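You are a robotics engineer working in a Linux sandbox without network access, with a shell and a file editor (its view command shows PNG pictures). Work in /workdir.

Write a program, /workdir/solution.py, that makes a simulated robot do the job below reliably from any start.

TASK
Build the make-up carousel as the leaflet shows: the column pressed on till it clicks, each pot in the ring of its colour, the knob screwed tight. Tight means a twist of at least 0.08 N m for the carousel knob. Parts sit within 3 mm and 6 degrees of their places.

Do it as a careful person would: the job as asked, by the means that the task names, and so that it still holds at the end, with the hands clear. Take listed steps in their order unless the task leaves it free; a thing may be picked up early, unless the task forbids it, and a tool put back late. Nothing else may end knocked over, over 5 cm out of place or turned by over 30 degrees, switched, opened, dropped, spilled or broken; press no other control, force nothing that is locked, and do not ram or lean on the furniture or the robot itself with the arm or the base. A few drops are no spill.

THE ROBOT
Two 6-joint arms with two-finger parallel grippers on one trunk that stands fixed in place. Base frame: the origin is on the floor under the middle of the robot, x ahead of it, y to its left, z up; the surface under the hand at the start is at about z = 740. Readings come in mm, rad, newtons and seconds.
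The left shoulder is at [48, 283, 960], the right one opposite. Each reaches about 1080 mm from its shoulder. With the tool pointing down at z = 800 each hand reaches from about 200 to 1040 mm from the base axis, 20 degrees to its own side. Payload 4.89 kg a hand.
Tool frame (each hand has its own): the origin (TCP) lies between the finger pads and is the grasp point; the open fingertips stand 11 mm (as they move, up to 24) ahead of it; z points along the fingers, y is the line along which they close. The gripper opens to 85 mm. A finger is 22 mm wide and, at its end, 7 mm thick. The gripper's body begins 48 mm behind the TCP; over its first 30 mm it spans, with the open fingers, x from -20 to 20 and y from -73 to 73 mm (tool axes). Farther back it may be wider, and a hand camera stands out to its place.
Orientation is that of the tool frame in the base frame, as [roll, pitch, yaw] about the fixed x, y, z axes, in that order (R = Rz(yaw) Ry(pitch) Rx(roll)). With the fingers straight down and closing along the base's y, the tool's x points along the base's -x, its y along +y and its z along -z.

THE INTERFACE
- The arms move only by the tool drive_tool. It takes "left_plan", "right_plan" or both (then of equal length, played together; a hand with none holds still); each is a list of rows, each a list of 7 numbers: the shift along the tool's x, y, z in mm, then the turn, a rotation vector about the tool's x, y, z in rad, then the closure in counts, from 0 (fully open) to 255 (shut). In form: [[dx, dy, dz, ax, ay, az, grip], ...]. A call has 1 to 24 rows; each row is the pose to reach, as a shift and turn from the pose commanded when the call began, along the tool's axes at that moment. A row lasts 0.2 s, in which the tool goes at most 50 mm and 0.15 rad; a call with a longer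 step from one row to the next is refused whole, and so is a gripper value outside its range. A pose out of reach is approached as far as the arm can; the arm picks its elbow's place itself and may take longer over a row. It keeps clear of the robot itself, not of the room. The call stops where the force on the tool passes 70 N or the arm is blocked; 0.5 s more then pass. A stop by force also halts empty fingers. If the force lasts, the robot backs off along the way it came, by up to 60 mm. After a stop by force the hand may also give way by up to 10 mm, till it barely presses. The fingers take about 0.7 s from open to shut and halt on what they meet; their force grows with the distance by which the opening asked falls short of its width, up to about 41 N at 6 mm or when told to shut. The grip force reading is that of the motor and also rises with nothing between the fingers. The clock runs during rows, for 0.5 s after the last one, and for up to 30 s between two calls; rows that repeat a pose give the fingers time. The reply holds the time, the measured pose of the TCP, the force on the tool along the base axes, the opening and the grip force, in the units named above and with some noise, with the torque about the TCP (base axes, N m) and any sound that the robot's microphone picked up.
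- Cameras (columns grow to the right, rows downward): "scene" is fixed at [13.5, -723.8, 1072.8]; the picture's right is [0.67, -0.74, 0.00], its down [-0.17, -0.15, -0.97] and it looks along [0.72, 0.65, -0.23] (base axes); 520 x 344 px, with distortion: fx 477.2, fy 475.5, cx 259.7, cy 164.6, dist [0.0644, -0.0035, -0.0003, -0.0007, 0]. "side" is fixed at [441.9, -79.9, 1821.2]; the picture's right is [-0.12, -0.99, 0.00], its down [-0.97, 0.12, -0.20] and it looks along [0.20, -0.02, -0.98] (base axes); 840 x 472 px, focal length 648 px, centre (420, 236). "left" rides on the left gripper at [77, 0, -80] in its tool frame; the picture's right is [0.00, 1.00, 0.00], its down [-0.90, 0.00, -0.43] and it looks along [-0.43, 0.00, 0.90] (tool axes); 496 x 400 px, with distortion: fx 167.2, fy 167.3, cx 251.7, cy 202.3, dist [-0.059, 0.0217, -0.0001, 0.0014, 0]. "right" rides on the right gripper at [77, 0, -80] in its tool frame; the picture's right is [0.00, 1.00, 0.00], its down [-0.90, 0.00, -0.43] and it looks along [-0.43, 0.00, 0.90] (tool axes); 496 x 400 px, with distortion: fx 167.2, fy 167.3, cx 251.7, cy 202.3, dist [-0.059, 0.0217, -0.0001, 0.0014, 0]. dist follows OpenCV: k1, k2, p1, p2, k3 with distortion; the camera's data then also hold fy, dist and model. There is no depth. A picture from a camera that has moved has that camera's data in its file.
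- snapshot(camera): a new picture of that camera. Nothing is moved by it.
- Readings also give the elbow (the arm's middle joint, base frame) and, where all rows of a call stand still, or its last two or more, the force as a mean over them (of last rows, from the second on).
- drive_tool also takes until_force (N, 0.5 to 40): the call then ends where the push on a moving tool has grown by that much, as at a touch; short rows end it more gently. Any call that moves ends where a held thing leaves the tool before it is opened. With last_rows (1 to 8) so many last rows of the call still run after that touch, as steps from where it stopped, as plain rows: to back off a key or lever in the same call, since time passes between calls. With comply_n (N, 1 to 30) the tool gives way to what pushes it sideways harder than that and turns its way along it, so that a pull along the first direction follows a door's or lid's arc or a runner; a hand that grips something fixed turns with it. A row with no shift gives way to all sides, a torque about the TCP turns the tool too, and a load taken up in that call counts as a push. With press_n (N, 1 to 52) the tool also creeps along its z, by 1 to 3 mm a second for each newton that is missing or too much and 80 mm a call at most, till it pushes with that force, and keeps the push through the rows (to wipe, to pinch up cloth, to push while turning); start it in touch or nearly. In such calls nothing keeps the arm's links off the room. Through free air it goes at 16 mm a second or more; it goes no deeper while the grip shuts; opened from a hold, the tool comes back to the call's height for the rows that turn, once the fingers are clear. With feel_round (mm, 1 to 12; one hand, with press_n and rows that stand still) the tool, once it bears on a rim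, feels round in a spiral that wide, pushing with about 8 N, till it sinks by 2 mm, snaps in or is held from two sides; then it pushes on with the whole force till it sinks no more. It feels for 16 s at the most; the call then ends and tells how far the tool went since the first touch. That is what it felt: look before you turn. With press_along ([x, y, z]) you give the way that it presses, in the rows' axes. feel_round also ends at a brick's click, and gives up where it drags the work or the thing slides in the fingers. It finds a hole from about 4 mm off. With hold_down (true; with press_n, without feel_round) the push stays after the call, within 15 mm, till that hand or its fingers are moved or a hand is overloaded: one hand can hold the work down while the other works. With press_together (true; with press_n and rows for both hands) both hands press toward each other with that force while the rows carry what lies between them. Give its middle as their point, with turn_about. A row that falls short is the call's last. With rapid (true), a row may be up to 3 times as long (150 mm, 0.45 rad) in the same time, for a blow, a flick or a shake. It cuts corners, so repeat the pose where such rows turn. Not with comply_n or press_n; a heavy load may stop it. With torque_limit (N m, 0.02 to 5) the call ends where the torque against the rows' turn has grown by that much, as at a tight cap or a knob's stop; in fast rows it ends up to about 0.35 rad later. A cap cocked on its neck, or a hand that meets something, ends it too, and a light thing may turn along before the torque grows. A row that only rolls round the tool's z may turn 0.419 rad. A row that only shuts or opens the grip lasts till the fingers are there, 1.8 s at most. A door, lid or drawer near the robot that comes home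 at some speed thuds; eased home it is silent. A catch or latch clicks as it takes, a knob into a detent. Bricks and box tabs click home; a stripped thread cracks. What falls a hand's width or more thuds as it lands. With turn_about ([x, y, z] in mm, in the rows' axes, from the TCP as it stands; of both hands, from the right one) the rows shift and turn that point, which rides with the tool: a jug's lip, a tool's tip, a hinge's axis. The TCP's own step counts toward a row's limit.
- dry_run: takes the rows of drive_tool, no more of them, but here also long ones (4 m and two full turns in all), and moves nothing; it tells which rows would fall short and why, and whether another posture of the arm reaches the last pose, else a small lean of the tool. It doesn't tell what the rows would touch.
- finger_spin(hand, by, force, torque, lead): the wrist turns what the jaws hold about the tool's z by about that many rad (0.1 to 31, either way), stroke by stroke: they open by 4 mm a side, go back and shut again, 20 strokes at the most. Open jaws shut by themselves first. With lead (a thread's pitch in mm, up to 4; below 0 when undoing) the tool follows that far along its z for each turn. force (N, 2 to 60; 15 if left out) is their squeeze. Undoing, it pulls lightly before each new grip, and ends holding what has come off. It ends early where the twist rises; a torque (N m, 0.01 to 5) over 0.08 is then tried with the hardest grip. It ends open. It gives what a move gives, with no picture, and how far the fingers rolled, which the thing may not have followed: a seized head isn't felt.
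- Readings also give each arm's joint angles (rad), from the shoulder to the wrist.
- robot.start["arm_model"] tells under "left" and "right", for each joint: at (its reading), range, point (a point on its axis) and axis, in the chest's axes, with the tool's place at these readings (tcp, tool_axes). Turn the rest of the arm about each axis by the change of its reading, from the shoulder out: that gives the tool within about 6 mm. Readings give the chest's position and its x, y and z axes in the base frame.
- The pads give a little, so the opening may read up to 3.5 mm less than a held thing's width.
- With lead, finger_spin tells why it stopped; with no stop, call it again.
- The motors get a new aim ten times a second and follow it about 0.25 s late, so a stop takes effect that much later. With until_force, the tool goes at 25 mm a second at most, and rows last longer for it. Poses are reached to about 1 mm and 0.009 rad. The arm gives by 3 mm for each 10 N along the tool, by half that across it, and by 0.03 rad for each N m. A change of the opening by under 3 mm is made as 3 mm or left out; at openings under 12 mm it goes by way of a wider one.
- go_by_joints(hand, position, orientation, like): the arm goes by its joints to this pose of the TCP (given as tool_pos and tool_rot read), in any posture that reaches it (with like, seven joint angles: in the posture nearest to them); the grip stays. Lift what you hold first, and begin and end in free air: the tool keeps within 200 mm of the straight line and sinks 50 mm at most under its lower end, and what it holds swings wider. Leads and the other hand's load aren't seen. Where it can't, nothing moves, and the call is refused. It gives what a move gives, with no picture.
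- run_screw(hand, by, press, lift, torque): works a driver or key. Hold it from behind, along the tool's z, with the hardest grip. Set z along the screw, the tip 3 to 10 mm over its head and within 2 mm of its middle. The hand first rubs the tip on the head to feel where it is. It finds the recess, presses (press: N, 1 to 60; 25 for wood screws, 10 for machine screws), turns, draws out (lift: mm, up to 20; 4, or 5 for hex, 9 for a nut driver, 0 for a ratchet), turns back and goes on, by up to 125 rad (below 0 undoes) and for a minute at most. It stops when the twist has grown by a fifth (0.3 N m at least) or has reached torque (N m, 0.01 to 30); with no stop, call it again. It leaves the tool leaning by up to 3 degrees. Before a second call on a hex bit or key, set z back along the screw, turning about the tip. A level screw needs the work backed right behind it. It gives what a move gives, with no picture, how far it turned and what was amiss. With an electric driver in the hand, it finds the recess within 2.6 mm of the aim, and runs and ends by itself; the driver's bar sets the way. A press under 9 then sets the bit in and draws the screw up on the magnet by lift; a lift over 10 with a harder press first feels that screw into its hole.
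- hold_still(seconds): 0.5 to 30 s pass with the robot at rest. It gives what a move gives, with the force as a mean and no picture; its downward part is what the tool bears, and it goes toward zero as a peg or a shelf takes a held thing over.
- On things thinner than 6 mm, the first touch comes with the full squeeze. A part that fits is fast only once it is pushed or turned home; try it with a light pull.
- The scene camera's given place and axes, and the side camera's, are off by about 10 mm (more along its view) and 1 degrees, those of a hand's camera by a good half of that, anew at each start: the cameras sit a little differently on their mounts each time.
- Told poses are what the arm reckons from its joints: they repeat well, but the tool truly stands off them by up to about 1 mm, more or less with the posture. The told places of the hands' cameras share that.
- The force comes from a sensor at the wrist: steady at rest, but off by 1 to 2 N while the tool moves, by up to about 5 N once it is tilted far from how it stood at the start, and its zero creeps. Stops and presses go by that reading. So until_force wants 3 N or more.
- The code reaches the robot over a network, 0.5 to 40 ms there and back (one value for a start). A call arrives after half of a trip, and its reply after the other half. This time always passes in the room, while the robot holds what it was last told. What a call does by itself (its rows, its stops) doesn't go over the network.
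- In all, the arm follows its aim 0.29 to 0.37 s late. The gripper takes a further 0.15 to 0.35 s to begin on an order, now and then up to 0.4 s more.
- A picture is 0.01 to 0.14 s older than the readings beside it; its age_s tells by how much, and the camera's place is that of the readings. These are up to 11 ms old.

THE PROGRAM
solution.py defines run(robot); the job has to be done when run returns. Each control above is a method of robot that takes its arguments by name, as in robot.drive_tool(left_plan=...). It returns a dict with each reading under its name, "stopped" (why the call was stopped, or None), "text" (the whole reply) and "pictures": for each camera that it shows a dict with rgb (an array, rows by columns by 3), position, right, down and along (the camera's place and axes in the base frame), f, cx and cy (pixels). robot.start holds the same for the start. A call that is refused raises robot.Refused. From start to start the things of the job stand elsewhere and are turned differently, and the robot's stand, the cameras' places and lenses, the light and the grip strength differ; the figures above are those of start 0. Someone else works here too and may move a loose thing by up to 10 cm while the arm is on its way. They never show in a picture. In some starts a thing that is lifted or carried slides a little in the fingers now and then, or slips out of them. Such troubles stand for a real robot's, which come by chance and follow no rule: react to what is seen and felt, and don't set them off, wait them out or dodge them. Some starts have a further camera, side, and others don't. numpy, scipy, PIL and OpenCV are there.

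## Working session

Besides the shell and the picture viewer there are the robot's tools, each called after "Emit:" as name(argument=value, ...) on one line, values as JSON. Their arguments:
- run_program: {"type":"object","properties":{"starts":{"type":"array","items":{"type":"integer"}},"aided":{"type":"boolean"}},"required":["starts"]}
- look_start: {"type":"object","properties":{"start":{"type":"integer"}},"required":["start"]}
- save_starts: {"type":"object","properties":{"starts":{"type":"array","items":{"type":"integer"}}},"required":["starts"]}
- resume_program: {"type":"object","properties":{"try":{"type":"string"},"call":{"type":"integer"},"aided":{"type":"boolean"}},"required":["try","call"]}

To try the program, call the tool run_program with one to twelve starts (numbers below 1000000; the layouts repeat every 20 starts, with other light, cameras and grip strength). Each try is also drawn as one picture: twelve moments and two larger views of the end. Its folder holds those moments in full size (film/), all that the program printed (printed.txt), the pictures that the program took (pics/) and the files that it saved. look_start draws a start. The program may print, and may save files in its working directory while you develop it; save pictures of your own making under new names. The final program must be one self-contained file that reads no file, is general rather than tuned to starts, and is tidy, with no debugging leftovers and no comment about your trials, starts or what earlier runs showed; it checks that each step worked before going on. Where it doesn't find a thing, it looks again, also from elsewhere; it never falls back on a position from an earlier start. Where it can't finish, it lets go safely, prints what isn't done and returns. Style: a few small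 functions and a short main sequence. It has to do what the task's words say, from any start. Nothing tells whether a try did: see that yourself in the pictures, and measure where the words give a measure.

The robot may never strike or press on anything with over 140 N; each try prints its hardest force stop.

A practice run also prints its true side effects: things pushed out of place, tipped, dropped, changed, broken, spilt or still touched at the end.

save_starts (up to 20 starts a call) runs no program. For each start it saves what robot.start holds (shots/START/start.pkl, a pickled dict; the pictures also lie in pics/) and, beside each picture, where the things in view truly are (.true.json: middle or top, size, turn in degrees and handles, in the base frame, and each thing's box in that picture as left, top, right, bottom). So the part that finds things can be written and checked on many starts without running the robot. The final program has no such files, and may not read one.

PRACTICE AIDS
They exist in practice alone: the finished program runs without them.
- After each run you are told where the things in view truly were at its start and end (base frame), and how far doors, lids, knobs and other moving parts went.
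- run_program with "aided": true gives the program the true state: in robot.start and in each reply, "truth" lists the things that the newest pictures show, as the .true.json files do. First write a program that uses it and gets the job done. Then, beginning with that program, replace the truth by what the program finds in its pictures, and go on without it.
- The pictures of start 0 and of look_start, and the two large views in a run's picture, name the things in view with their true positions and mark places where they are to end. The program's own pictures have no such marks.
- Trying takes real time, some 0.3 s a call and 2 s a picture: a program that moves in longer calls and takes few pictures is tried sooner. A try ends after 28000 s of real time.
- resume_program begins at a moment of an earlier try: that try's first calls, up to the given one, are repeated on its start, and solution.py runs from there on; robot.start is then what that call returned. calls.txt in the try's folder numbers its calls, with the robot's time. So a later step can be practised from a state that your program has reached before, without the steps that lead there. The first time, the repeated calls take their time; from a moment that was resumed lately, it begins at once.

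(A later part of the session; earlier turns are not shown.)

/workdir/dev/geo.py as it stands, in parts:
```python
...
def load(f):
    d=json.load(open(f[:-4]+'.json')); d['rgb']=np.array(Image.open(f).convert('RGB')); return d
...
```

```bash
cd /workdir; cat src/c_view.py src/d_find.py
```

```text
# ---------------------------------------------------------------- pictures

def fingertip(opening):
    """How far the fingertips stand ahead of the TCP at this opening."""
    return np.sqrt(57.15 ** 2 - (opening / 2 - 5.5) ** 2) - 32.6


class View:
    """A hand camera's picture. Mount and white are that camera's offset and colour cast."""

    def __init__(self, picture, mount, white, tool, opening):
        self.told = pose(picture["position"])
        axes = np.transpose([picture["right"], picture["down"], picture["along"]])
        self.told[:3, :3] = Rotation.from_matrix(axes).as_matrix()
        self.mount, self.white, self.tool, self.rgb = mount, white, tool, picture["rgb"]
        self.focal = np.array([picture["f"], picture.get("fy", picture["f"])])
        self.centre = np.array([picture["cx"], picture["cy"]])
        self.distortion = picture.get("dist", [0] * 5)
        self.image = cv2.GaussianBlur(self.rgb.astype(np.float32), (0, 0), 0.7)
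        self.contrast = opponents(self.image)
        self.grain = grain(opponents(np.log(self.image + 20)))
        self.open = self.past_gripper(opening)

    def camera(self):
        return self.told @ pose(self.mount[:3], self.mount[3:] / 100)

    def project(self, points):
        local = apply(np.linalg.inv(self.camera()), points)
        x, y = np.moveaxis(local[..., :2] / np.maximum(local[..., 2:], 1), -1, 0).clip(-3, 3)
        k1, k2, p1, p2, k3 = self.distortion
        r2 = np.minimum(x * x + y * y, 4.5)
        radial = 1 + r2 * (k1 + r2 * (k2 + r2 * k3))
        return np.stack([x * radial + 2 * p1 * x * y + p2 * (r2 + 2 * x * x),
                         y * radial + 2 * p2 * x * y + p1 * (r2 + 2 * y * y)], -1) * self.focal + self.centre

    def past_gripper(self, opening):
        """Mask of the pixels that the gripper leaves free."""
        gap, tip = opening / 2, fingertip(opening)
        finger = [(11, gap, tip), (11, gap + 8, tip), (12, gap, tip - 38), (13, gap + 16, tip - 38)]
        links = finger[2:] + [(20, gap + 22, tip - 42), (20, gap, tip - 44), (20, 8, -70), (20, gap + 30, -55), (20, 73, -78)]
        palm = [(18, 0, -50), (18, 45, -50), (34, 0, -78), (34, 45, -78)]
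        covered = np.zeros(self.image.shape[:2], np.uint8)
        for block, side in itertools.product((finger, links, palm), (-1, 1)):
            corners = np.vstack([np.multiply(block, (face, side, 1)) for face in (-1, 1)])
            cv2.fillConvexPoly(covered, cv2.convexHull(self.project(apply(self.tool, corners)).astype(np.int32)), 1)
        covered[[0, -1]] = covered[:, [0, -1]] = 1
        return 1 - cv2.dilate(covered, np.ones((7, 7), np.uint8)).astype(np.float32)

    def showing(self, colour, pixels):
        """1 at those of the pixels that are nearest to this colour, else 0."""
        red, green, blue = np.moveaxis(np.log(sample(self.image, pixels) / self.white + 8), -1, 0)
        tint = red - green + 1j * ((red + green) / 2 - blue)
        gaps = {name: np.abs(tint[..., None] - tints).min(-1) for name, tints in TINTS.items()}
        return np.float32(gaps[colour] <= np.min(list(gaps.values()), 0))

    def trace(self, shape, place, blockers=()):
        """The visible outline of a shape: its points, their pixels and the normals there."""
        eye = self.camera()[:3, 3]
        points, tangents = shape.outline(apply(np.linalg.inv(place), eye))
        pixels = self.project(apply(place, points))
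        normals = unit(self.project(apply(place, points + 0.1 * tangents)) - pixels)[:, ::-1] * [1, -1]
        keep = sample(self.open, pixels) > 0.99
        for other, at in blockers:
            keep &= ~other.hides(apply(relative(at, place), points), apply(np.linalg.inv(at), eye))
        return points[keep], pixels[keep], normals[keep]

    def edges_near(self, pixels, normals, span):
        """For each pixel, the offset along its normal to the likeliest edge and how clear that is."""
        offsets = np.arange(-span - 1, span + 1.1, 0.5)
        profile = sample(self.contrast, pixels[:, None] + normals[:, None] * offsets[:, None], cv2.INTER_CUBIC)
        slope = np.linalg.norm(profile[:, 2:] - profile[:, :-2], axis=2)
        before, here, after = slope[:, :-2], slope[:, 1:-1], slope[:, 2:]
        peak = (here >= before) & (here > after)
        offsets = offsets[2:-2] + 0.25 * (before - after) / np.minimum(before - 2 * here + after, -1e-6)
        best = np.arange(len(pixels)), np.argmax(peak * here / (1 + (offsets / span) ** 2), 1)
        strength = peak[best] * here[best] / (profile[..., 0].mean(1) + 35)
        return offsets[best] * peak[best], strength / (strength + 0.03)

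    def agreement(self, pixels, normals):
        """From -1 to 1: how well the picture's edges at these pixels run across these normals."""
        x, y = normals[..., 0], normals[..., 1]
        return (sample(self.grain, pixels) * np.stack([x * x - y * y, 2 * x * y], -1)).sum(-1)


def sample(image, pixels, method=cv2.INTER_LINEAR):
    flat = np.asarray(pixels, np.float32).reshape(-1, 2)
    padded = np.resize(flat, (len(flat) // 1000 + 1, 1000, 2))
    values = cv2.remap(image, padded, None, method).reshape(-1, *image.shape[2:])
    return values[:len(flat)].reshape(np.shape(pixels)[:-1] + image.shape[2:])


def opponents(image):
    """Brightness and two colour differences; these count more, as shadows hardly change them."""
    return cv2.transform(image, np.array([[0.58, 0.58, 0.58], [2.2, -2.2, 0], [1.1, 1.1, -2.2]]))


def grain(image):
    """Edge direction at each pixel as a doubled-angle vector, of length 1 on clear edges."""
    gx, gy = (cv2.Sobel(image, cv2.CV_32F, dx, 1 - dx, scale=1 / 8) for dx in (1, 0))
    energy = (gx * gx + gy * gy).sum(2)
    noise = 6 * np.median(energy[energy > 0])
    return np.dstack([(gx * gx - gy * gy).sum(2), 2 * (gx * gy).sum(2)]) / (energy + noise)[..., None]


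# ---------------------------------------------------------------- fitting shapes to pictures

def slide(shape, place, views, span, blockers=()):
    """Shift a shape sideways to where its outline best agrees with the pictures."""
    steps = np.arange(-span, span + 0.1, 2.0)
    shifts = np.array(list(itertools.product(steps, steps, (-4, 0, 4))))
    total = np.zeros(len(shifts))
    for view in views:
        points, pixels, normals = view.trace(shape, place, blockers)
        points = apply(place, points)
        rates = np.array([view.project(points + axis) - pixels for axis in np.eye(3)])
        total += (view.agreement(pixels + np.tensordot(shifts, rates, 1), normals) - 0.3).sum(1)
    return shifted(place, shifts[total.argmax()]), total.max()


def refine(shape, place, views, doubt, blockers=(), axes=np.eye(4), spans=(4, 3, 2, 1.5), mount=None):
    """Pull a shape's outline onto the edges in the pictures.

    The doubt says how far it may be off along and about the given axes. With a mount,
    that camera offset is fitted too.
    """
    pivot = axes.copy()
    pivot[:3, 3] = apply(place, shape.middle)
    local = relative(pivot, place)
    doubt = np.r_[doubt, [] if mount is None else [10, 10, 10, 2, 2, 2]]
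    values = np.r_[np.zeros(6), [] if mount is None else mount] / doubt

    def placed(values):
        change = values * doubt
        if mount is not None:
            mount[:] = change[6:]
        return pivot @ pose(change[:3], change[3:6]) @ local

    def misfit(values):
        at = placed(values)
        return np.concatenate([values * 0.5] + [weights * ((view.project(apply(at, points)) - targets) * normals).sum(1)
                                                for view, points, targets, normals, weights in matches])

    for span in spans:
        matches = []
        for view in views:
            points, pixels, normals = view.trace(shape, placed(values), blockers)
            offsets, weights = view.edges_near(pixels, normals, span)
            matches.append((view, points, pixels + offsets[:, None] * normals, normals, weights))
        values = least_squares(misfit, values, loss="soft_l1", f_scale=0.3, max_nfev=8).x
    return placed(values)


def support(shape, place, views, blockers=()):
    """For every visible point of the outline, from 0 to 1: whether the pictures show an edge there."""
    found = []
    for view in views:
        _, pixels, normals = view.trace(shape, place, blockers)
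        offsets, weights = view.edges_near(pixels, normals, 1.5)
        found.append((weights > 0) * view.agreement(pixels, normals).clip(0) * np.exp(-(offsets / 1.2) ** 2))
    return np.concatenate(found)


# ---------------------------------------------------------------- finding parts

CELL = 3.0
RING_ORBIT = 45
AREA = (260, -680), (980, 600)
LEVELS = {"divider": [40], "column": [20, 70]}
RIMS = {"foot": (10, 65, 71), "large tray": (24, 85, 92), "small tray": (14, 73, 80), "bearing": (14, 7, 26)}


def floor_grid(low, high, height):
    x, y = np.meshgrid(np.arange(low[0], high[0], CELL), np.arange(low[1], high[1], CELL), indexing="ij")
    return np.dstack([x, y, np.full_like(x, height)])


def overlay_views(views, grid, measure):
    """Average what the views measure at the points of a level grid, trusting steep views most."""
    total, weights = 0, 0.02
    for view in views:
        pixels = view.project(grid)
        weight = sample(view.open, pixels) * unit(view.camera()[:3, 3] - grid)[..., 2].clip(0) ** 4
        total, weights = total + weight * measure(view, pixels), weights + weight
    return total / weights


def roundness(view, pixels, inner, outer):
    """How well the edges round each grid point follow circles of these radii."""
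    steps = np.arange(-32, 33) * CELL
    offsets = steps + 1j * steps[:, None]
    band = (abs(offsets) > inner) & (abs(offsets) < outer)
    kernel = band * np.exp(2j * np.angle(offsets)) / band.sum()
    edges = grain(np.log(sample(view.image, pixels) + 20)) * sample(view.open, pixels)[..., None]
    return cv2.filter2D(edges[..., 0], -1, kernel.real) + cv2.filter2D(edges[..., 1], -1, kernel.imag)


def likely_spots(name, views, low, high, taken=(), count=3):
    """The likeliest places of a part within a rectangle, leaving out the taken (centre, radius) discs."""
    if name in RIMS:
        height, inner, outer = RIMS[name]
        grid = floor_grid(np.subtract(low, outer), np.add(high, outer), TABLE + 6 + height)
        heat = overlay_views(views, grid, lambda view, pixels: roundness(view, pixels, inner, outer))
        tinted = overlay_views(views, grid, lambda view, pixels: 1 - sum(view.showing(c, pixels) for c in ("white", "felt")))
        heat *= 1 - cv2.GaussianBlur(tinted, (0, 0), outer / 2 / CELL)
    else:
        heat, size = 0, 7 if name in ("divider", "column") else 0.6 * SHAPES[name].radius
        for height in LEVELS.get(name, [24]):
            grid = floor_grid(np.subtract(low, 60), np.add(high, 60), TABLE + height)
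            share = overlay_views(views, grid, lambda view, pixels: view.showing(COLOURS[name], pixels))
            heat += cv2.GaussianBlur(share, (0, 0), size / CELL) - 2 * cv2.GaussianBlur(share, (0, 0), 50 / CELL)
    heat[(grid[..., :2] < low).any(-1) | (grid[..., :2] > high).any(-1)] = 0
    for centre, radius in taken:
        heat[apart(grid, centre) < radius] = 0
    spots = []
    while len(spots) < count and heat.max() > 0.08:
        spots.append(grid[np.unravel_index(heat.argmax(), heat.shape)][:2])
        heat[apart(grid, spots[-1]) < 36] = 0
    return spots


def find_board(views):
    """The parts board's pose and half sizes, from the felt that covers it."""
    grid = floor_grid(*AREA, TABLE + 8)
    felt = overlay_views(views, grid, lambda view, pixels: view.showing("felt", pixels)) > 0.5
    _, labels, stats, _ = cv2.connectedComponentsWithStats(cv2.morphologyEx(np.uint8(felt), cv2.MORPH_OPEN, np.ones((5, 5))))
    patch = labels == 1 + stats[1:, cv2.CC_STAT_AREA].argmax()
    centre, size, degrees = cv2.minAreaRect(np.float32(grid[patch][:, :2]))
    yaw = np.radians((degrees + 45) % 90 - 45)
    return pose((*centre, TABLE), yaw * UP), np.sort(size) / 2 + 6


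def rests(name):
    """The ways in which a part may rest: turn, height of its middle, doubt of its turn, and how usual it is."""
    shape = SHAPES[name]
    around = np.arange(12) * np.pi / 6
    level, loose = (0.005, 0.005, 0.2), (0.15, 0.15, 0.2)
    if name == "divider":
        return ([(pose(turn=yaw / 2 * UP), shape.height / 2, loose, 1) for yaw in around]
                + [(pose(turn=yaw / 2 * UP) @ pose(turn=(np.pi / 2, 0, 0)), 2, loose, 0.8) for yaw in around])
    ways = [(pose(), shape.height / 2, level, 1), (pose(), shape.height / 2, loose, 0.8)]
    if shape.radius < 30 and name != "column":
        ways += [(pose(turn=0.27 * heading(yaw)), shape.height / 2, loose, 0.8) for yaw in around[::2]]
    if name in COLOURS:
        ways += [(pose(turn=(np.pi, 0, 0)), shape.height / 2, level, 0.9)]
        ways += [(pose(turn=np.pi / 2 * heading(yaw)), shape.radius, (0.02, 0.02, 0.2), 0.8) for yaw in around]
    return ways


def colour_share(name, place, views):
    shape = SHAPES[name]
    shares = []
    for view in views:
        points = view.trace(shape, place)[0]
        inside = points * ([0.9, 0, 1] if name == "divider" else [0.7, 0.7, 0.85]) + 0.15 * shape.middle
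        shares.append(view.showing(COLOURS[name], view.project(apply(place, inside))))
    return np.concatenate(shares).sum() / max(sum(map(len, shares)), 1)


def best_fit(name, spot, views):
    """The pose near a spot that explains the pictures best, and the evidence for it."""
    shape = SHAPES[name]
    tries = []
    for turn, height, doubt, usual in rests(name):
        place = pose((*spot, TABLE + 4 + height)) @ turn @ pose(-shape.middle)
        place, score = slide(shape, place, views, 30 if name == "column" else 14)
        tries.append((score * usual, place, doubt, usual))
    fits = []
    for _, place, doubt, usual in sorted(tries, key=lambda found: -found[0])[:6]:
        place = refine(shape, place, views, (10, 10, 5, *doubt), spans=(3, 3, 2, 1.5))
        fits.append((place, usual * (support(shape, place, views) - 0.2).sum()))
    return max(fits, key=lambda fit: fit[1])


def slot_angle(tray, views):
    """The turn of the large tray's slots about its axis, from the bright pairs of ribs that form them."""
    angles = np.radians(np.arange(0, 90, 0.25))
    out = heading(angles[:, None] + np.arange(4) * np.pi / 2)[:, :, None]
    gaps = out * np.r_[20:29:2, 78:85][:, None] + 24 * UP
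    score = 0
    for view in views:
        pixels = view.project(apply(tray, [gaps + side * np.cross(UP, out) for side in (-4.5, 0, 4.5)]))
        left, gap, right = np.log(sample(view.image, pixels).sum(-1) + 30)
        score += ((np.minimum(left, right) - gap).clip(-0.2, 0.2) * sample(view.open, pixels).min(0)).sum((1, 2))
    return angles[score.argmax()]


def ring_place(pot, tray, views):
    """The pose of a pot's ring on the small tray, from its colour."""
    angles = np.radians(np.arange(360))
    circles = RING_ORBIT * heading(angles)[:, None] + (SHAPES[pot].radius + 2) * heading(angles[::10]) + 9 * UP
    shares = 0
    for view in views:
        pixels = view.project(apply(tray, circles))
        shares += (view.showing(pot, pixels) * sample(view.open, pixels)).mean(1)
    angle = np.angle((shares ** 4 * np.exp(1j * angles)).sum())
    return tray @ pose(turn=angle * UP) @ pose((RING_ORBIT, 0, 4))
```

```bash
cd /workdir; cat dev/kin.py dev/base0.py dev/lab.py dev/ds.py; cat solution.py
```

```text
import numpy as np
from scipy.spatial.transform import Rotation as Rot
class Arm:
    def __init__(s,start,name):
        m=start['arm_model'][name]; s.m={k:np.array(v,float) for k,v in m.items()}
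        s.c=np.array(start['chest position']); s.A=np.array(start['chest axes']).T
    def fk(s,q):
        m=s.m; R=np.eye(3); t=np.zeros(3); P=[];Ax=[]
        for i in range(7):
            P.append(R@m['point'][i]+t); Ax.append(R@m['axis'][i])
            Ri=Rot.from_rotvec(m['axis'][i]*(q[i]-m['at'][i])).as_matrix()
            t=t+R@(m['point'][i]-Ri@m['point'][i]); R=R@Ri
        return s.A@(R@m['tcp']+t)+s.c, s.A@R@m['tool_axes'].T, np.array(P)@s.A.T+s.c, np.array(Ax)@s.A.T
    def ik(s,p,R,q):
        q=np.array(q,float)
        for _ in range(60):
            pp,RR,P,Ax=s.fk(q)
            e=np.r_[p-pp,200*Rot.from_matrix(R@RR.T).as_rotvec()]
            if np.linalg.norm(e)<0.1: break
            J=np.c_[np.cross(Ax,pp-P),200*Ax].T
            dq=J.T@np.linalg.solve(J@J.T+100*np.eye(6),e)
            q=np.clip(q+dq*min(1,0.4/abs(dq).max()),*s.m['range'].T)
        return q,np.linalg.norm(e)
import numpy as np, pickle, time
from scipy.spatial.transform import Rotation as Rot
DOWN=np.diag([-1.,1,-1])
def rz(a): return Rot.from_euler('z',a).as_matrix()
def down(yaw=0,tilt=0): return rz(yaw)@DOWN@Rot.from_euler('y',tilt).as_matrix()
class Hand:
    def __init__(s,robot,name):
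        s.robot,s.name=robot,name; s.take(robot.start); s.cp,s.cR=s.p.copy(),s.R.copy(); s.grip=255 if robot.start[name+'_grip_force']>10 else counts(s.opening)
    def take(s,r):
        s.r=r; s.p=np.array(r[s.name+'_tool_pos'],float); s.R=Rot.from_euler('xyz',r[s.name+'_tool_rot']).as_matrix()
        s.F=np.array(r[s.name+'_contact_force']); s.opening=r[s.name+'_opening']
        return r
    def go(s,p=None,R=None,grip=None,step=45,turn=0.14,hold=1,**kw):
        p=s.cp if p is None else np.array(p,float); R=s.cR if R is None else R
        if grip is not None: s.grip=grip
        while True:
            d=s.cR.T@(p-s.cp); w=Rot.from_matrix(s.cR.T@R).as_rotvec()
            n=max(1,int(np.ceil(max(np.linalg.norm(d)/step,np.linalg.norm(w)/turn))))
            rows=[[*(d*k/n),*(w*k/n),s.grip] for k in range(1,n+1)]
            rows=(rows+[rows[-1]]*hold)[:24]
            r=s.take(s.robot.drive_tool(**{s.name+'_plan':[[float(v) for v in x] for x in rows]},**kw))
            if r['stopped']:
                D=s.cR@d; u=(s.p-s.cp)@D/max(D@D,1e-6); s.cp=s.cp+u*D; s.cR=s.cR@Rot.from_rotvec(w*u).as_matrix()
                if np.linalg.norm(s.cp-s.p)>2: s.sync()
                return r
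            s.cp=s.cp+s.cR@rows[-1][:3]; s.cR=s.cR@Rot.from_rotvec(rows[-1][3:6]).as_matrix()
            if np.linalg.norm(s.cp-s.p)>3: print('SHORT',s.cp); s.log('short'); s.sync(); return r
            if n<=24: return r
    def sync(s): s.cp,s.cR=s.p.copy(),s.R.copy()
    def snap(s):
        r=s.robot.snapshot(camera=s.name); s.last=r; return r['pictures'][s.name]
    def log(s,tag):
        r=s.r; n=s.name
        ex=[l for l in r['text'].split('\n') if not any(l.startswith(k) for k in ('left_','right_','chest','time_s','left joints','right joints'))]
        print(f"{tag}: t={r['time_s']} p={s.p} rot={r[n+'_tool_rot']} F={s.F} T={r[n+'_wrist_torque']} open={s.opening} gf={r[n+'_grip_force']} {ex}")
    def setgrip(s,g):
        s.grip=g; return s.take(s.robot.drive_tool(**{s.name+'_plan':[[0,0,0,0,0,0,g]]}))
    def still(s,n=3,**kw):
        return s.take(s.robot.drive_tool(**{s.name+'_plan':[[0,0,0,0,0,0,s.grip]]*n},**kw))
    def over(s,xy,R,z=950):
        if s.p[2]<z-3: s.go([*s.cp[:2],z],hold=0)
        s.go([*xy,z],R)
def counts(w): return int(np.clip(255*(1-w/85),0,255))
def tip(w): return 24.3-(56.9-np.sqrt(57.15**2-(w/2-5.5)**2))
def truth(robot,show=()):
    T={}
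    for c in ('scene',):
        for t in robot.snapshot(camera=c)['truth']:
            T.setdefault(t['name'].replace('carousel ','').replace(' brush pot',''),[]).append(t)
    for k in show:
        for t in T.get(k,[]): print('   TRUTH',k,{a:b for a,b in t.items() if a not in('name','size')})
    return T
import sys,glob,time
sys.path.insert(0,'/workdir/dev')
from ds import *
for _f in sorted(glob.glob('/workdir/src/[a-y]_*.py')): exec(compile(open(_f).read(),_f,'exec'))
np.set_printoptions(precision=2,suppress=True,linewidth=200)
def toolof(l):
    T=np.eye(4); T[:3,:3]=l['R']; T[:3,3]=l['p']; return T
def mkview(l,mounts): return View(l['pic'],mounts[l['hand']],mounts.get(l['hand']+'w',np.ones(3)),toolof(l),l['opening'])
def overlay(view,items,half=None,sc=4,blockers=(),centre=None):
    P=[view.trace(s,p,blockers)[1] for s,p in items]
    if centre is None: centre=view.project(apply(items[0][1],items[0][0].middle))
    c=np.round(centre).astype(int)
    if half is None: half=40
    im=cv2.getRectSubPix(np.ascontiguousarray(view.rgb),(2*half+1,2*half+1),(float(np.clip(c[0],0,495)),float(np.clip(c[1],0,399))))
    c=np.clip(c,0,[495,399])
    im=cv2.resize((255*(im/255.)**0.65).astype(np.uint8),None,fx=sc,fy=sc,interpolation=cv2.INTER_CUBIC)
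    for pix in P:
        for u in (pix-c+half+0.5)*sc-0.5: cv2.circle(im,(int(round(u[0])),int(round(u[1]))),1,(255,0,0),-1)
    return im
def sheet(ims,cols,out):
    h=max(i.shape[0] for i in ims); w=max(i.shape[1] for i in ims)
    W=np.zeros((h*((len(ims)+cols-1)//cols),w*cols,3),np.uint8)
    for k,i in enumerate(ims): W[k//cols*h:k//cols*h+i.shape[0],k%cols*w:k%cols*w+i.shape[1]]=i
    Image.fromarray(W).save(out)
def truepose(t):
    c=np.array(t['centre']); return pose(c-[0,0,t['size'][2]/2],np.radians(t['yaw'])*UP)
import json,glob,pickle,numpy as np
from PIL import Image
RUNS={int(d.split('start')[1]):d for d in glob.glob('/workdir/runs/01[45]_start*')}
def short(n): return n.replace('carousel ','').replace(' brush pot','').replace('tray divider','divider').replace('bearing ring','bearing')
def loadpic(f):
    d=json.load(open(f[:-4]+'.json')); d['rgb']=np.array(Image.open(f).convert('RGB')); return d
def data(s):
    d=RUNS[s]; L=json.load(open(d+'/log.json')); F=[f for f in sorted(glob.glob(d+'/pics/*.png')) if '/000_' not in f]
    for l,f in zip(L,F):
        l['pic']=loadpic(f); l['file']=f; l['tag']=short(l['tag'])
        for t in l['truth']: t['name']=short(t['name'])
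    return L
import numpy as np, pickle, time
from scipy.spatial.transform import Rotation as Rot
DOWN=np.diag([-1.,1,-1])
def rz(a): return Rot.from_euler('z',a).as_matrix()
def down(yaw=0,tilt=0): return rz(yaw)@DOWN@Rot.from_euler('y',tilt).as_matrix()
class Hand:
    def __init__(s,robot,name):
        s.robot,s.name=robot,name; s.take(robot.start); s.cp,s.cR=s.p.copy(),s.R.copy(); s.grip=255 if robot.start[name+'_grip_force']>10 else counts(s.opening)
    def take(s,r):
        s.r=r; s.p=np.array(r[s.name+'_tool_pos'],float); s.R=Rot.from_euler('xyz',r[s.name+'_tool_rot']).as_matrix()
        s.F=np.array(r[s.name+'_contact_force']); s.opening=r[s.name+'_opening']
        return r
    def go(s,p=None,R=None,grip=None,step=45,turn=0.14,hold=1,**kw):
        p=s.cp if p is None else np.array(p,float); R=s.cR if R is None else R
        if grip is not None: s.grip=grip
        while True:
            d=s.cR.T@(p-s.cp); w=Rot.from_matrix(s.cR.T@R).as_rotvec()
            n=max(1,int(np.ceil(max(np.linalg.norm(d)/step,np.linalg.norm(w)/turn))))
            rows=[[*(d*k/n),*(w*k/n),s.grip] for k in range(1,n+1)]
            rows=(rows+[rows[-1]]*hold)[:24]
            r=s.take(s.robot.drive_tool(**{s.name+'_plan':[[float(v) for v in x] for x in rows]},**kw))
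            if r['stopped']:
                D=s.cR@d; u=(s.p-s.cp)@D/max(D@D,1e-6); s.cp=s.cp+u*D; s.cR=s.cR@Rot.from_rotvec(w*u).as_matrix()
                if np.linalg.norm(s.cp-s.p)>2: s.sync()
                return r
            s.cp=s.cp+s.cR@rows[-1][:3]; s.cR=s.cR@Rot.from_rotvec(rows[-1][3:6]).as_matrix()
            if np.linalg.norm(s.cp-s.p)>3: print('SHORT',s.cp); s.log('short'); s.sync(); return r
            if n<=24: return r
    def sync(s): s.cp,s.cR=s.p.copy(),s.R.copy()
    def snap(s):
        r=s.robot.snapshot(camera=s.name); s.last=r; return r['pictures'][s.name]
    def log(s,tag):
        r=s.r; n=s.name
        ex=[l for l in r['text'].split('\n') if not any(l.startswith(k) for k in ('left_','right_','chest','time_s','left joints','right joints'))]
        print(f"{tag}: t={r['time_s']} p={s.p} rot={r[n+'_tool_rot']} F={s.F} T={r[n+'_wrist_torque']} open={s.opening} gf={r[n+'_grip_force']} {ex}")
    def setgrip(s,g):
        s.grip=g; return s.take(s.robot.drive_tool(**{s.name+'_plan':[[0,0,0,0,0,0,g]]}))
    def still(s,n=3,**kw):
        return s.take(s.robot.drive_tool(**{s.name+'_plan':[[0,0,0,0,0,0,s.grip]]*n},**kw))
    def over(s,xy,R,z=950):
        if s.p[2]<z-3: s.go([*s.cp[:2],z],hold=0)
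        s.go([*xy,z],R)
def counts(w): return int(np.clip(255*(1-w/85),0,255))
def tip(w): return 24.3-(56.9-np.sqrt(57.15**2-(w/2-5.5)**2))
def truth(robot,show=()):
    T={}
    for c in ('scene',):
        for t in robot.snapshot(camera=c)['truth']:
            T.setdefault(t['name'].replace('carousel ','').replace(' brush pot',''),[]).append(t)
    for k in show:
        for t in T.get(k,[]): print('   TRUTH',k,{a:b for a,b in t.items() if a not in('name','size')})
    return T
import numpy as np
from scipy.spatial.transform import Rotation as Rot
class Arm:
    def __init__(s,start,name):
        m=start['arm_model'][name]; s.m={k:np.array(v,float) for k,v in m.items()}
        s.c=np.array(start['chest position']); s.A=np.array(start['chest axes']).T
    def fk(s,q):
        m=s.m; R=np.eye(3); t=np.zeros(3); P=[];Ax=[]
        for i in range(7):
            P.append(R@m['point'][i]+t); Ax.append(R@m['axis'][i])
            Ri=Rot.from_rotvec(m['axis'][i]*(q[i]-m['at'][i])).as_matrix()
            t=t+R@(m['point'][i]-Ri@m['point'][i]); R=R@Ri
        return s.A@(R@m['tcp']+t)+s.c, s.A@R@m['tool_axes'].T, np.array(P)@s.A.T+s.c, np.array(Ax)@s.A.T
    def ik(s,p,R,q):
        q=np.array(q,float)
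        for _ in range(60):
            pp,RR,P,Ax=s.fk(q)
            e=np.r_[p-pp,200*Rot.from_matrix(R@RR.T).as_rotvec()]
            if np.linalg.norm(e)<0.1: break
            J=np.c_[np.cross(Ax,pp-P),200*Ax].T
            dq=J.T@np.linalg.solve(J@J.T+100*np.eye(6),e)
            q=np.clip(q+dq*min(1,0.4/abs(dq).max()),*s.m['range'].T)
        return q,np.linalg.norm(e)
import json
def run(robot):
    H={n:Hand(robot,n) for n in ('left','right')}; A={n:Arm(robot.start,n) for n in H}
    side={'left':1,'right':-1}; log=[]
    def snap(h,tag):
        h.snap(); log.append(dict(tag=tag,hand=h.name,p=list(h.p),R=h.R.tolist(),opening=h.opening,truth=h.last['truth']))
    def reach(h,p,R):
        p=np.array(p,float)
        while True:
            q,e=A[h.name].ik(p,R,[0,0.5,0,1.5,2,1.57,0])
            if e<1 and q[3]>0.3: return p
            p[0]-=15
    def park(h): h.go([*h.cp[:2],max(h.cp[2],1000)],hold=0); h.go((430,side[h.name]*480,1050),down(),hold=0)
    T=robot.start['truth']; seen={}
    for t in T: seen[(t['name'],tuple(t['centre']))]=t
    T=list(seen.values())
    foot=np.array([t for t in T if 'foot' in t['name']][0]['centre'])
    park(H['right'])
    for n in ('left','right'):
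        h=H[n]; s=side[n]
        for x,y in ((540,330),(770,330),(770,40),(540,40)):
            h.go(reach(h,(x,s*y-40,1000),down()),down(),hold=2); snap(h,'survey')
        for yaw,tilt,z in ((0,0,940),(1.5,0,920),(0.7,-0.35,920),(-0.7,0.4,920),(-1.5,0,920)):
            R=down(yaw,tilt); d=R@np.array([-0.25,0,0.97]); cam=foot*[1,1,0]+[0,0,758]-d*(z+80-758)/-d[2]
            p=cam-R@[77,0,-80]; p[2]=max(p[2],915)
            h.go(reach(h,p,R),R,hold=2); snap(h,'cal')
        h.go(R=down())
        for t in T:
            c=np.array(t['centre'])
            if any(k in t['name'] for k in ('board','leaflet','foot')) or (c[1]>foot[1])!=(s>0): continue
            top=t['foot_top_z'][1]; z=max(915,top+60)
            for dx,dy in ((-20,70),(-20,-70),(110,0)):
                h.go(reach(h,(c[0]+dx,c[1]+dy,z),down()),hold=2); snap(h,t['name'])
            col=[np.array(u['centre']) for u in T if 'column' in u['name']][0]
            if np.linalg.norm((col-c)[:2])>150:
                p=reach(h,(c[0],c[1],z),down()); h.go(p,hold=0); h.go((*p[:2],top+40),hold=2); snap(h,t['name']); h.go(p,hold=0)
        park(h)
    json.dump(log,open('log.json','w'))
```

```bash
cd /workdir; cat dev/t_cal.py dev/t_find.py dev/t_best.py dev/t_ring.py; python3 -c "
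import pickle
s=pickle.load(open('shots/0/start.pkl','rb'))
print(s.keys())
import pprint
pprint.pprint(s['arm_model'],width=200)
"; ls shots/0 shots/0/pics; cat runs/013_start0/printed.txt | cut -c1-400 | head -60; cat runs/013_start0/calls.txt | cut -c1-200 | tail -40
```

```text
exec(open('/workdir/dev/lab.py').read())
M={}
for s in sorted(RUNS):
    L=data(s); mounts={'left':np.zeros(6),'right':np.zeros(6)}
    for h in ('left','right'):
        t0=time.time()
        ls=[l for l in L if l['tag']=='cal' and l['hand']==h]; vs=[mkview(l,mounts) for l in ls]
        T=truepose([t for t in ls[0]['truth'] if t['name']=='foot'][0])
        P=refine(SHAPES['foot'],T,vs,[20,20,5,.05,.05,1e-3],spans=(14,12,8,5,3,2,1.5),mount=mounts[h])
        print(s,h,mounts[h],P[:3,3]-T[:3,3],np.degrees(P[:2,2]),[round(float(support(SHAPES['foot'],P,[v]).mean()),2) for v in vs],round(time.time()-t0,1))
        w=np.median([sample(v.image,v.project(apply(P,45*heading(np.arange(20)*.314)+12*UP))) for v in vs],(0,1)); mounts[h+'w']=w/w.mean()
        if s==1 and h=='left': sheet([overlay(v,[(SHAPES['foot'],P)],70,3) for v in vs]+[np.uint8(vs[0].rgb*(0.5+0.5*vs[0].open[...,None])+60*(1-vs[0].open[...,None])*[1,0,0])],3,'v.png')
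    M[s]=mounts
pickle.dump(M,open('dev/data/mounts.pkl','wb'))
exec(open('/workdir/dev/lab.py').read())
M=pickle.load(open('dev/data/mounts.pkl','rb'))
for s in sorted(RUNS):
    L=data(s); ls=[l for l in L if l['tag']=='survey']; vs=[mkview(l,M[s]) for l in ls]
    out=[]; t0=time.time()
    B,half=find_board(vs); tb=[t for l in L for t in l['truth'] if t['name']=='parts board']
    print('   board',B[:2,3]-(tb[0]['centre'][:2] if tb else 0),np.degrees(turn_of(B)[2]).round(1),half)
    for name in SHAPES:
        tt=[t['centre'] for l in ls[:4] for t in l['truth'] if t['name']==name] or [t['centre'] for l in ls for t in l['truth'] if t['name']==name]
        sp=likely_spots(name,vs,AREA[0],(B[0,3]+half[0]+10,600),count=5,taken=[(col,30)] if name=='knob' else ())
        if name=='column': col=sp[0]
        out.append(name[:5]+':'+','.join(f'{apart(tt,p).min():.0f}' for p in sp))
    print(s,' '.join(out),round(time.time()-t0))
exec(open('/workdir/dev/lab.py').read())
M=pickle.load(open('dev/data/mounts.pkl','rb'))
names=sys.argv[1].split(','); ims=[]; rng=np.random.default_rng(1)
for name in names:
  sh=SHAPES[name]; E=[]
  for s in sorted(RUNS):
    ls=[l for l in data(s) if l['tag']==name][:3]
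    tt=[t for t in ls[-1]['truth'] if t['name']==name]
    t=min(tt,key=lambda t:apart(t['centre'],np.array(ls[0]['p'])-[0,70,0]))
    vs=[mkview(l,M[s]) for l in ls]
    t0=time.time(); c=np.array(t['centre'])
    sp=likely_spots(name,vs,c[:2]-25,c[:2]+25)
    P,ev=best_fit(name,sp[0],vs)
    e=apply(P,sh.middle)-c; lean=np.degrees(lean_of(P))
    bad=np.linalg.norm(e)>3.5 or abs(lean-t['tilt'])>4
    E.append(np.r_[e,lean-t['tilt']])
    if bad: print(name,s,'spot',sp[0]-c[:2],'err',e,'lean',round(lean),t['tilt'],'ev',round(ev),[round(float(support(sh,P,[v]).mean()),2) for v in vs],round(colour_share(name,P,vs),2) if name in COLOURS else '',round(time.time()-t0,1),'BAD' if bad else '')
    if bad: ims+=[overlay(v,[(sh,P)],32,4) for v in vs]
  print('==',name,np.mean(E,0),np.std(E,0))
if ims: sheet(ims,6,'v.png')
exec(open('/workdir/dev/lab.py').read())
M=pickle.load(open('dev/data/mounts.pkl','rb')); D=[]
for s in sorted(RUNS):
    L=data(s)
    ls=[l for l in L if l['tag']=='large tray']; t=[t for t in ls[-1]['truth'] if t['name']=='large tray'][0]
    ls=[l for l in ls if any(u['centre']==t['centre'] for u in l['truth'])]; vs=[mkview(l,M[s]) for l in ls]
    P=refine(SHAPES['large tray'],truepose(t),vs,[9,9,5,.005,.005,1e-4],spans=(3,2,1.5))
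    o=[(np.degrees(slot_angle(P,v))+45)%90-45 for v in [[v] for v in vs]+[vs]]
    ls=[l for l in L if l['tag']=='small tray']; t=[t for t in ls[-1]['truth'] if t['name']=='small tray'][0]; vs=[mkview(l,M[s]) for l in ls]
    P=refine(SHAPES['small tray'],truepose(t),vs,[9,9,5,.005,.005,1e-4],spans=(3,2,1.5))
    R={p:ring_place(p,P,vs) for p in POTS}
    print(s,'slots',np.array(o),'rings',np.array([np.degrees(turn_of(relative(P,R[p]))[2]) for p in POTS]))
    if s in (2,13,16,7): D.append((P,R,vs))
for p in POTS:
  res=[]
  for gap in (0.5,1,1.5):
    for w in (2.5,3,4):
      for h in (5,6,8):
        r=SHAPES[p].radius+gap; sh=Turned([(r,0),(r+w,0),(r+w,h),(r,h)]); e=[];off=[]
        for P,R,vs in D:
            bl=[(SHAPES['small tray'],P)]
            Q=refine(sh,R[p],vs[2:],[2,2,.01,1e-3,1e-3,1e-3],bl,spans=(2,1.5)); e.append(support(sh,Q,vs[2:],bl).mean()); off.append(np.hypot(*relative(P,Q)[:2,3]))
        res.append((round(np.mean(e),3),gap,w,h,round(np.mean(off),1)))
  print(p,sorted(res)[::-1][:5])
dict_keys(['stopped', 'text', 'time_s', 'left_tool_pos', 'left_tool_rot', 'left_contact_force', 'left_wrist_torque', 'left_opening', 'left_grip_force', 'left_joint angles', 'left_elbow', 'right_tool_pos', 'right_tool_rot', 'right_contact_force', 'right_wrist_torque', 'right_opening', 'right_grip_force', 'right_joint angles', 'right_elbow', 'chest position', 'chest axes', 'pictures', 'arm_model'])
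{'left': {'at': [0.08849, 0.1679, 0.0, 1.7469, 1.91498, 1.5708, 0.08901],
          'axis': [[0.0, 0.0, -1.0], [0.0884, 0.9961, 0.0], [0.0, 0.0, 0.0], [0.0884, 0.9961, 0.0], [-0.0884, -0.9961, 0.0], [0.9961, -0.0884, 0.0002], [-0.0002, 0.0, 1.0]],
          'point': [[60.0, 420.0, 0.0], [47.8, 282.5, 0.0], [47.8, 282.5, 0.0], [130.1, 406.7, 419.0], [497.7, 374.1, 286.8], [486.5, 247.6, 286.8], [586.1, 238.8, 186.8]],
          'range': [[-2.96706, 2.96706], [-1.65806, 1.95477], [0.0, 0.0], [0.03491, 2.86234], [-1.15192, 4.76475], [-2.96706, 2.96706], [-3.05433, 3.05433]],
          'slides': [False, False, False, False, False, False, False],
          'tcp': [586.1, 238.8, 44.8],
          'tool_axes': [[-1.0, -0.0005, -0.0002], [-0.0005, 1.0, 0.0], [0.0002, 0.0, -1.0]]},
 'right': {'at': [-0.00349, 0.29496, 0.0, 1.56521, 1.86, 1.57132, -0.00279],
           'axis': [[0.0, 0.0, 1.0], [0.0034, 1.0, 0.0], [0.0, 0.0, 0.0], [0.0034, 1.0, 0.0], [-0.0034, -1.0, 0.0], [-1.0, 0.0034, 0.0001], [-0.0001, -0.0006, -1.0]],
           'point': [[60.0, -420.0, 0.0], [60.5, -282.0, 0.0], [60.5, -282.0, 0.0], [183.6, -413.4, 406.6], [559.3, -414.7, 294.8], [559.7, -287.7, 294.8], [659.7, -288.1, 194.8]],
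           'range': [[-2.96706, 2.96706], [-1.65806, 1.95477], [0.0, 0.0], [0.03491, 2.86234], [-1.15192, 4.76475], [-2.96706, 2.96706], [-3.05433, 3.05433]],
           'slides': [False, False, False, False, False, False, False],
           'tcp': [659.7, -288.2, 52.7],
           'tool_axes': [[-1.0, 0.0006, 0.0001], [0.0006, 1.0, -0.0006], [-0.0001, -0.0006, -1.0]]}}
shots/0:
pics
start.pkl

shots/0/pics:
000_left.json
000_left.png
000_left.true.json
000_right.json
000_right.png
000_right.true.json
000_scene.json
000_scene.png
000_scene.true.json
000_side.json
000_side.png
000_side.true.json
centred: t=482.4 p=[645.3 -38.9 975.7] rot=[3.14, 0.002, 1.145] F=[ 0.5 -0.3  0.7] T=[0.03, 0.08, 0.01] open=47.6 gf=0.2 []
<frozen runpy>:88: UserWarning: Gimbal lock detected. Setting third angle to zero since it is not possible to uniquely determine all angles.
joints: t=487.9 p=[ 506.7 -120.6  918. ] rot=[-0.422, -1.567, -2.195] F=[ 1.   2.3 -1. ] T=[0.08, -0.12, -0.24] open=85.1 gf=0.0 []
[0.176, 0.237, 0.0, 2.471, 1.143, -1.222, 0.003]
near: t=490.7 p=[ 541.5 -100.2  857.5] rot=[-3.095, -1.569, 0.478] F=[ 1.2  2.8 -1.6] T=[0.12, -0.19, -0.29] open=50.1 gf=0.1 []
in: t=496.0 p=[637.1 -45.5 857.9] rot=[0.089, -1.571, -2.707] F=[ 0.4  2.3 -1.9] T=[0.15, -0.23, -0.3] open=50.1 gf=0.0 []
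grip: t=497.4 p=[636.9 -45.3 858. ] rot=[-0.305, -1.57, -2.311] F=[-0.2  3.5 -1.3] T=[0.12, -0.18, -0.28] open=27.2 gf=40.6 []
grip: t=500.5 p=[645.6 -39.6 976.1] rot=[3.138, 0.002, 1.143] F=[ 2.4 -1.3  0.7] T=[0.01, 0.13, 0.01] open=31.9 gf=40.8 []
0 [0.12, 0.01, 0.1] [0.12, -0.26, -0.36] -1.548 [151.0, -72.0, -137.0, -76.0] [812.0, 950.0] []
1 [0.04, 0.18, 0.14] [0.09, -0.23, -0.35] -1.588 [149.0, -72.0, -137.0, -76.0] [812.0, 950.0] []
2 [0.0, 0.03, 0.14] [0.1, -0.2, -0.4] -1.63 [146.0, -72.0, -137.0, -76.0] [812.0, 950.0] []
3 [0.0, 0.06, 0.15] [0.06, -0.28, -0.41] -1.667 [144.0, -72.0, -137.0, -76.0] [812.0, 950.0] []
4 [-0.11, 0.04, 0.15] [0.08, -0.26, -0.39] -1.709 [142.0, -72.0, -137.0, -76.0] [812.0, 950.0] []
5 [0.06, 0.17, 0.37] [0.15, -0.13, -0.59] -1.745 [140.0, -72.0, -138.0, -76.0] [812.0, 950.0] []
open: t=509.3 p=[645.  -38.8 976. ] rot=[3.14, 0.003, 0.904] F=[ 0.1 -1.1  0.7] T=[0.15, 0.03, 0.02] open=50.4 gf=0.1 []
   TRUTH knob {'centre': [646.0, -40.0, 954.0], 'yaw': 140.0, 'tilt': 0, 'foot_top_z': [938.0, 969.0]}
   TRUTH column {'centre': [646.0, -40.0, 881.0], 'yaw': -72.0, 'tilt': 0, 'foot_top_z': [812.0, 950.0]}
   TRUTH large tray {'centre': [646.0, -40.0, 801.0], 'yaw': -75.0, 'tilt': 0, 'foot_top_z': [778.0, 824.0]}
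189 373.6 s finger_spin
190 375.5 s drive_tool
191 394.0 s finger_spin
192 394.0 s snapshot
193 422.3 s finger_spin
194 422.4 s snapshot
195 441.8 s finger_spin
196 441.8 s snapshot
197 461.2 s finger_spin
198 461.2 s snapshot
199 479.7 s finger_spin
200 482.4 s drive_tool
201 484.0 s drive_tool
202 487.9 s go_by_joints
203 489.3 s drive_tool
204 490.7 s drive_tool
205 490.8 s snapshot
206 496.0 s drive_tool
207 497.4 s drive_tool
208 497.5 s snapshot
209 497.5 s snapshot
210 498.9 s drive_tool
211 500.5 s hold_still
212 501.7 s drive_tool
213 501.7 s snapshot
214 503.0 s drive_tool
215 503.0 s snapshot
216 504.2 s drive_tool
217 504.2 s snapshot
218 505.5 s drive_tool
219 505.5 s snapshot
220 506.7 s drive_tool
221 506.8 s snapshot
222 508.0 s drive_tool
223 508.1 s snapshot
224 509.3 s drive_tool
225 510.7 s drive_tool
226 512.1 s drive_tool
227 513.3 s drive_tool
228 513.4 s snapshot
```

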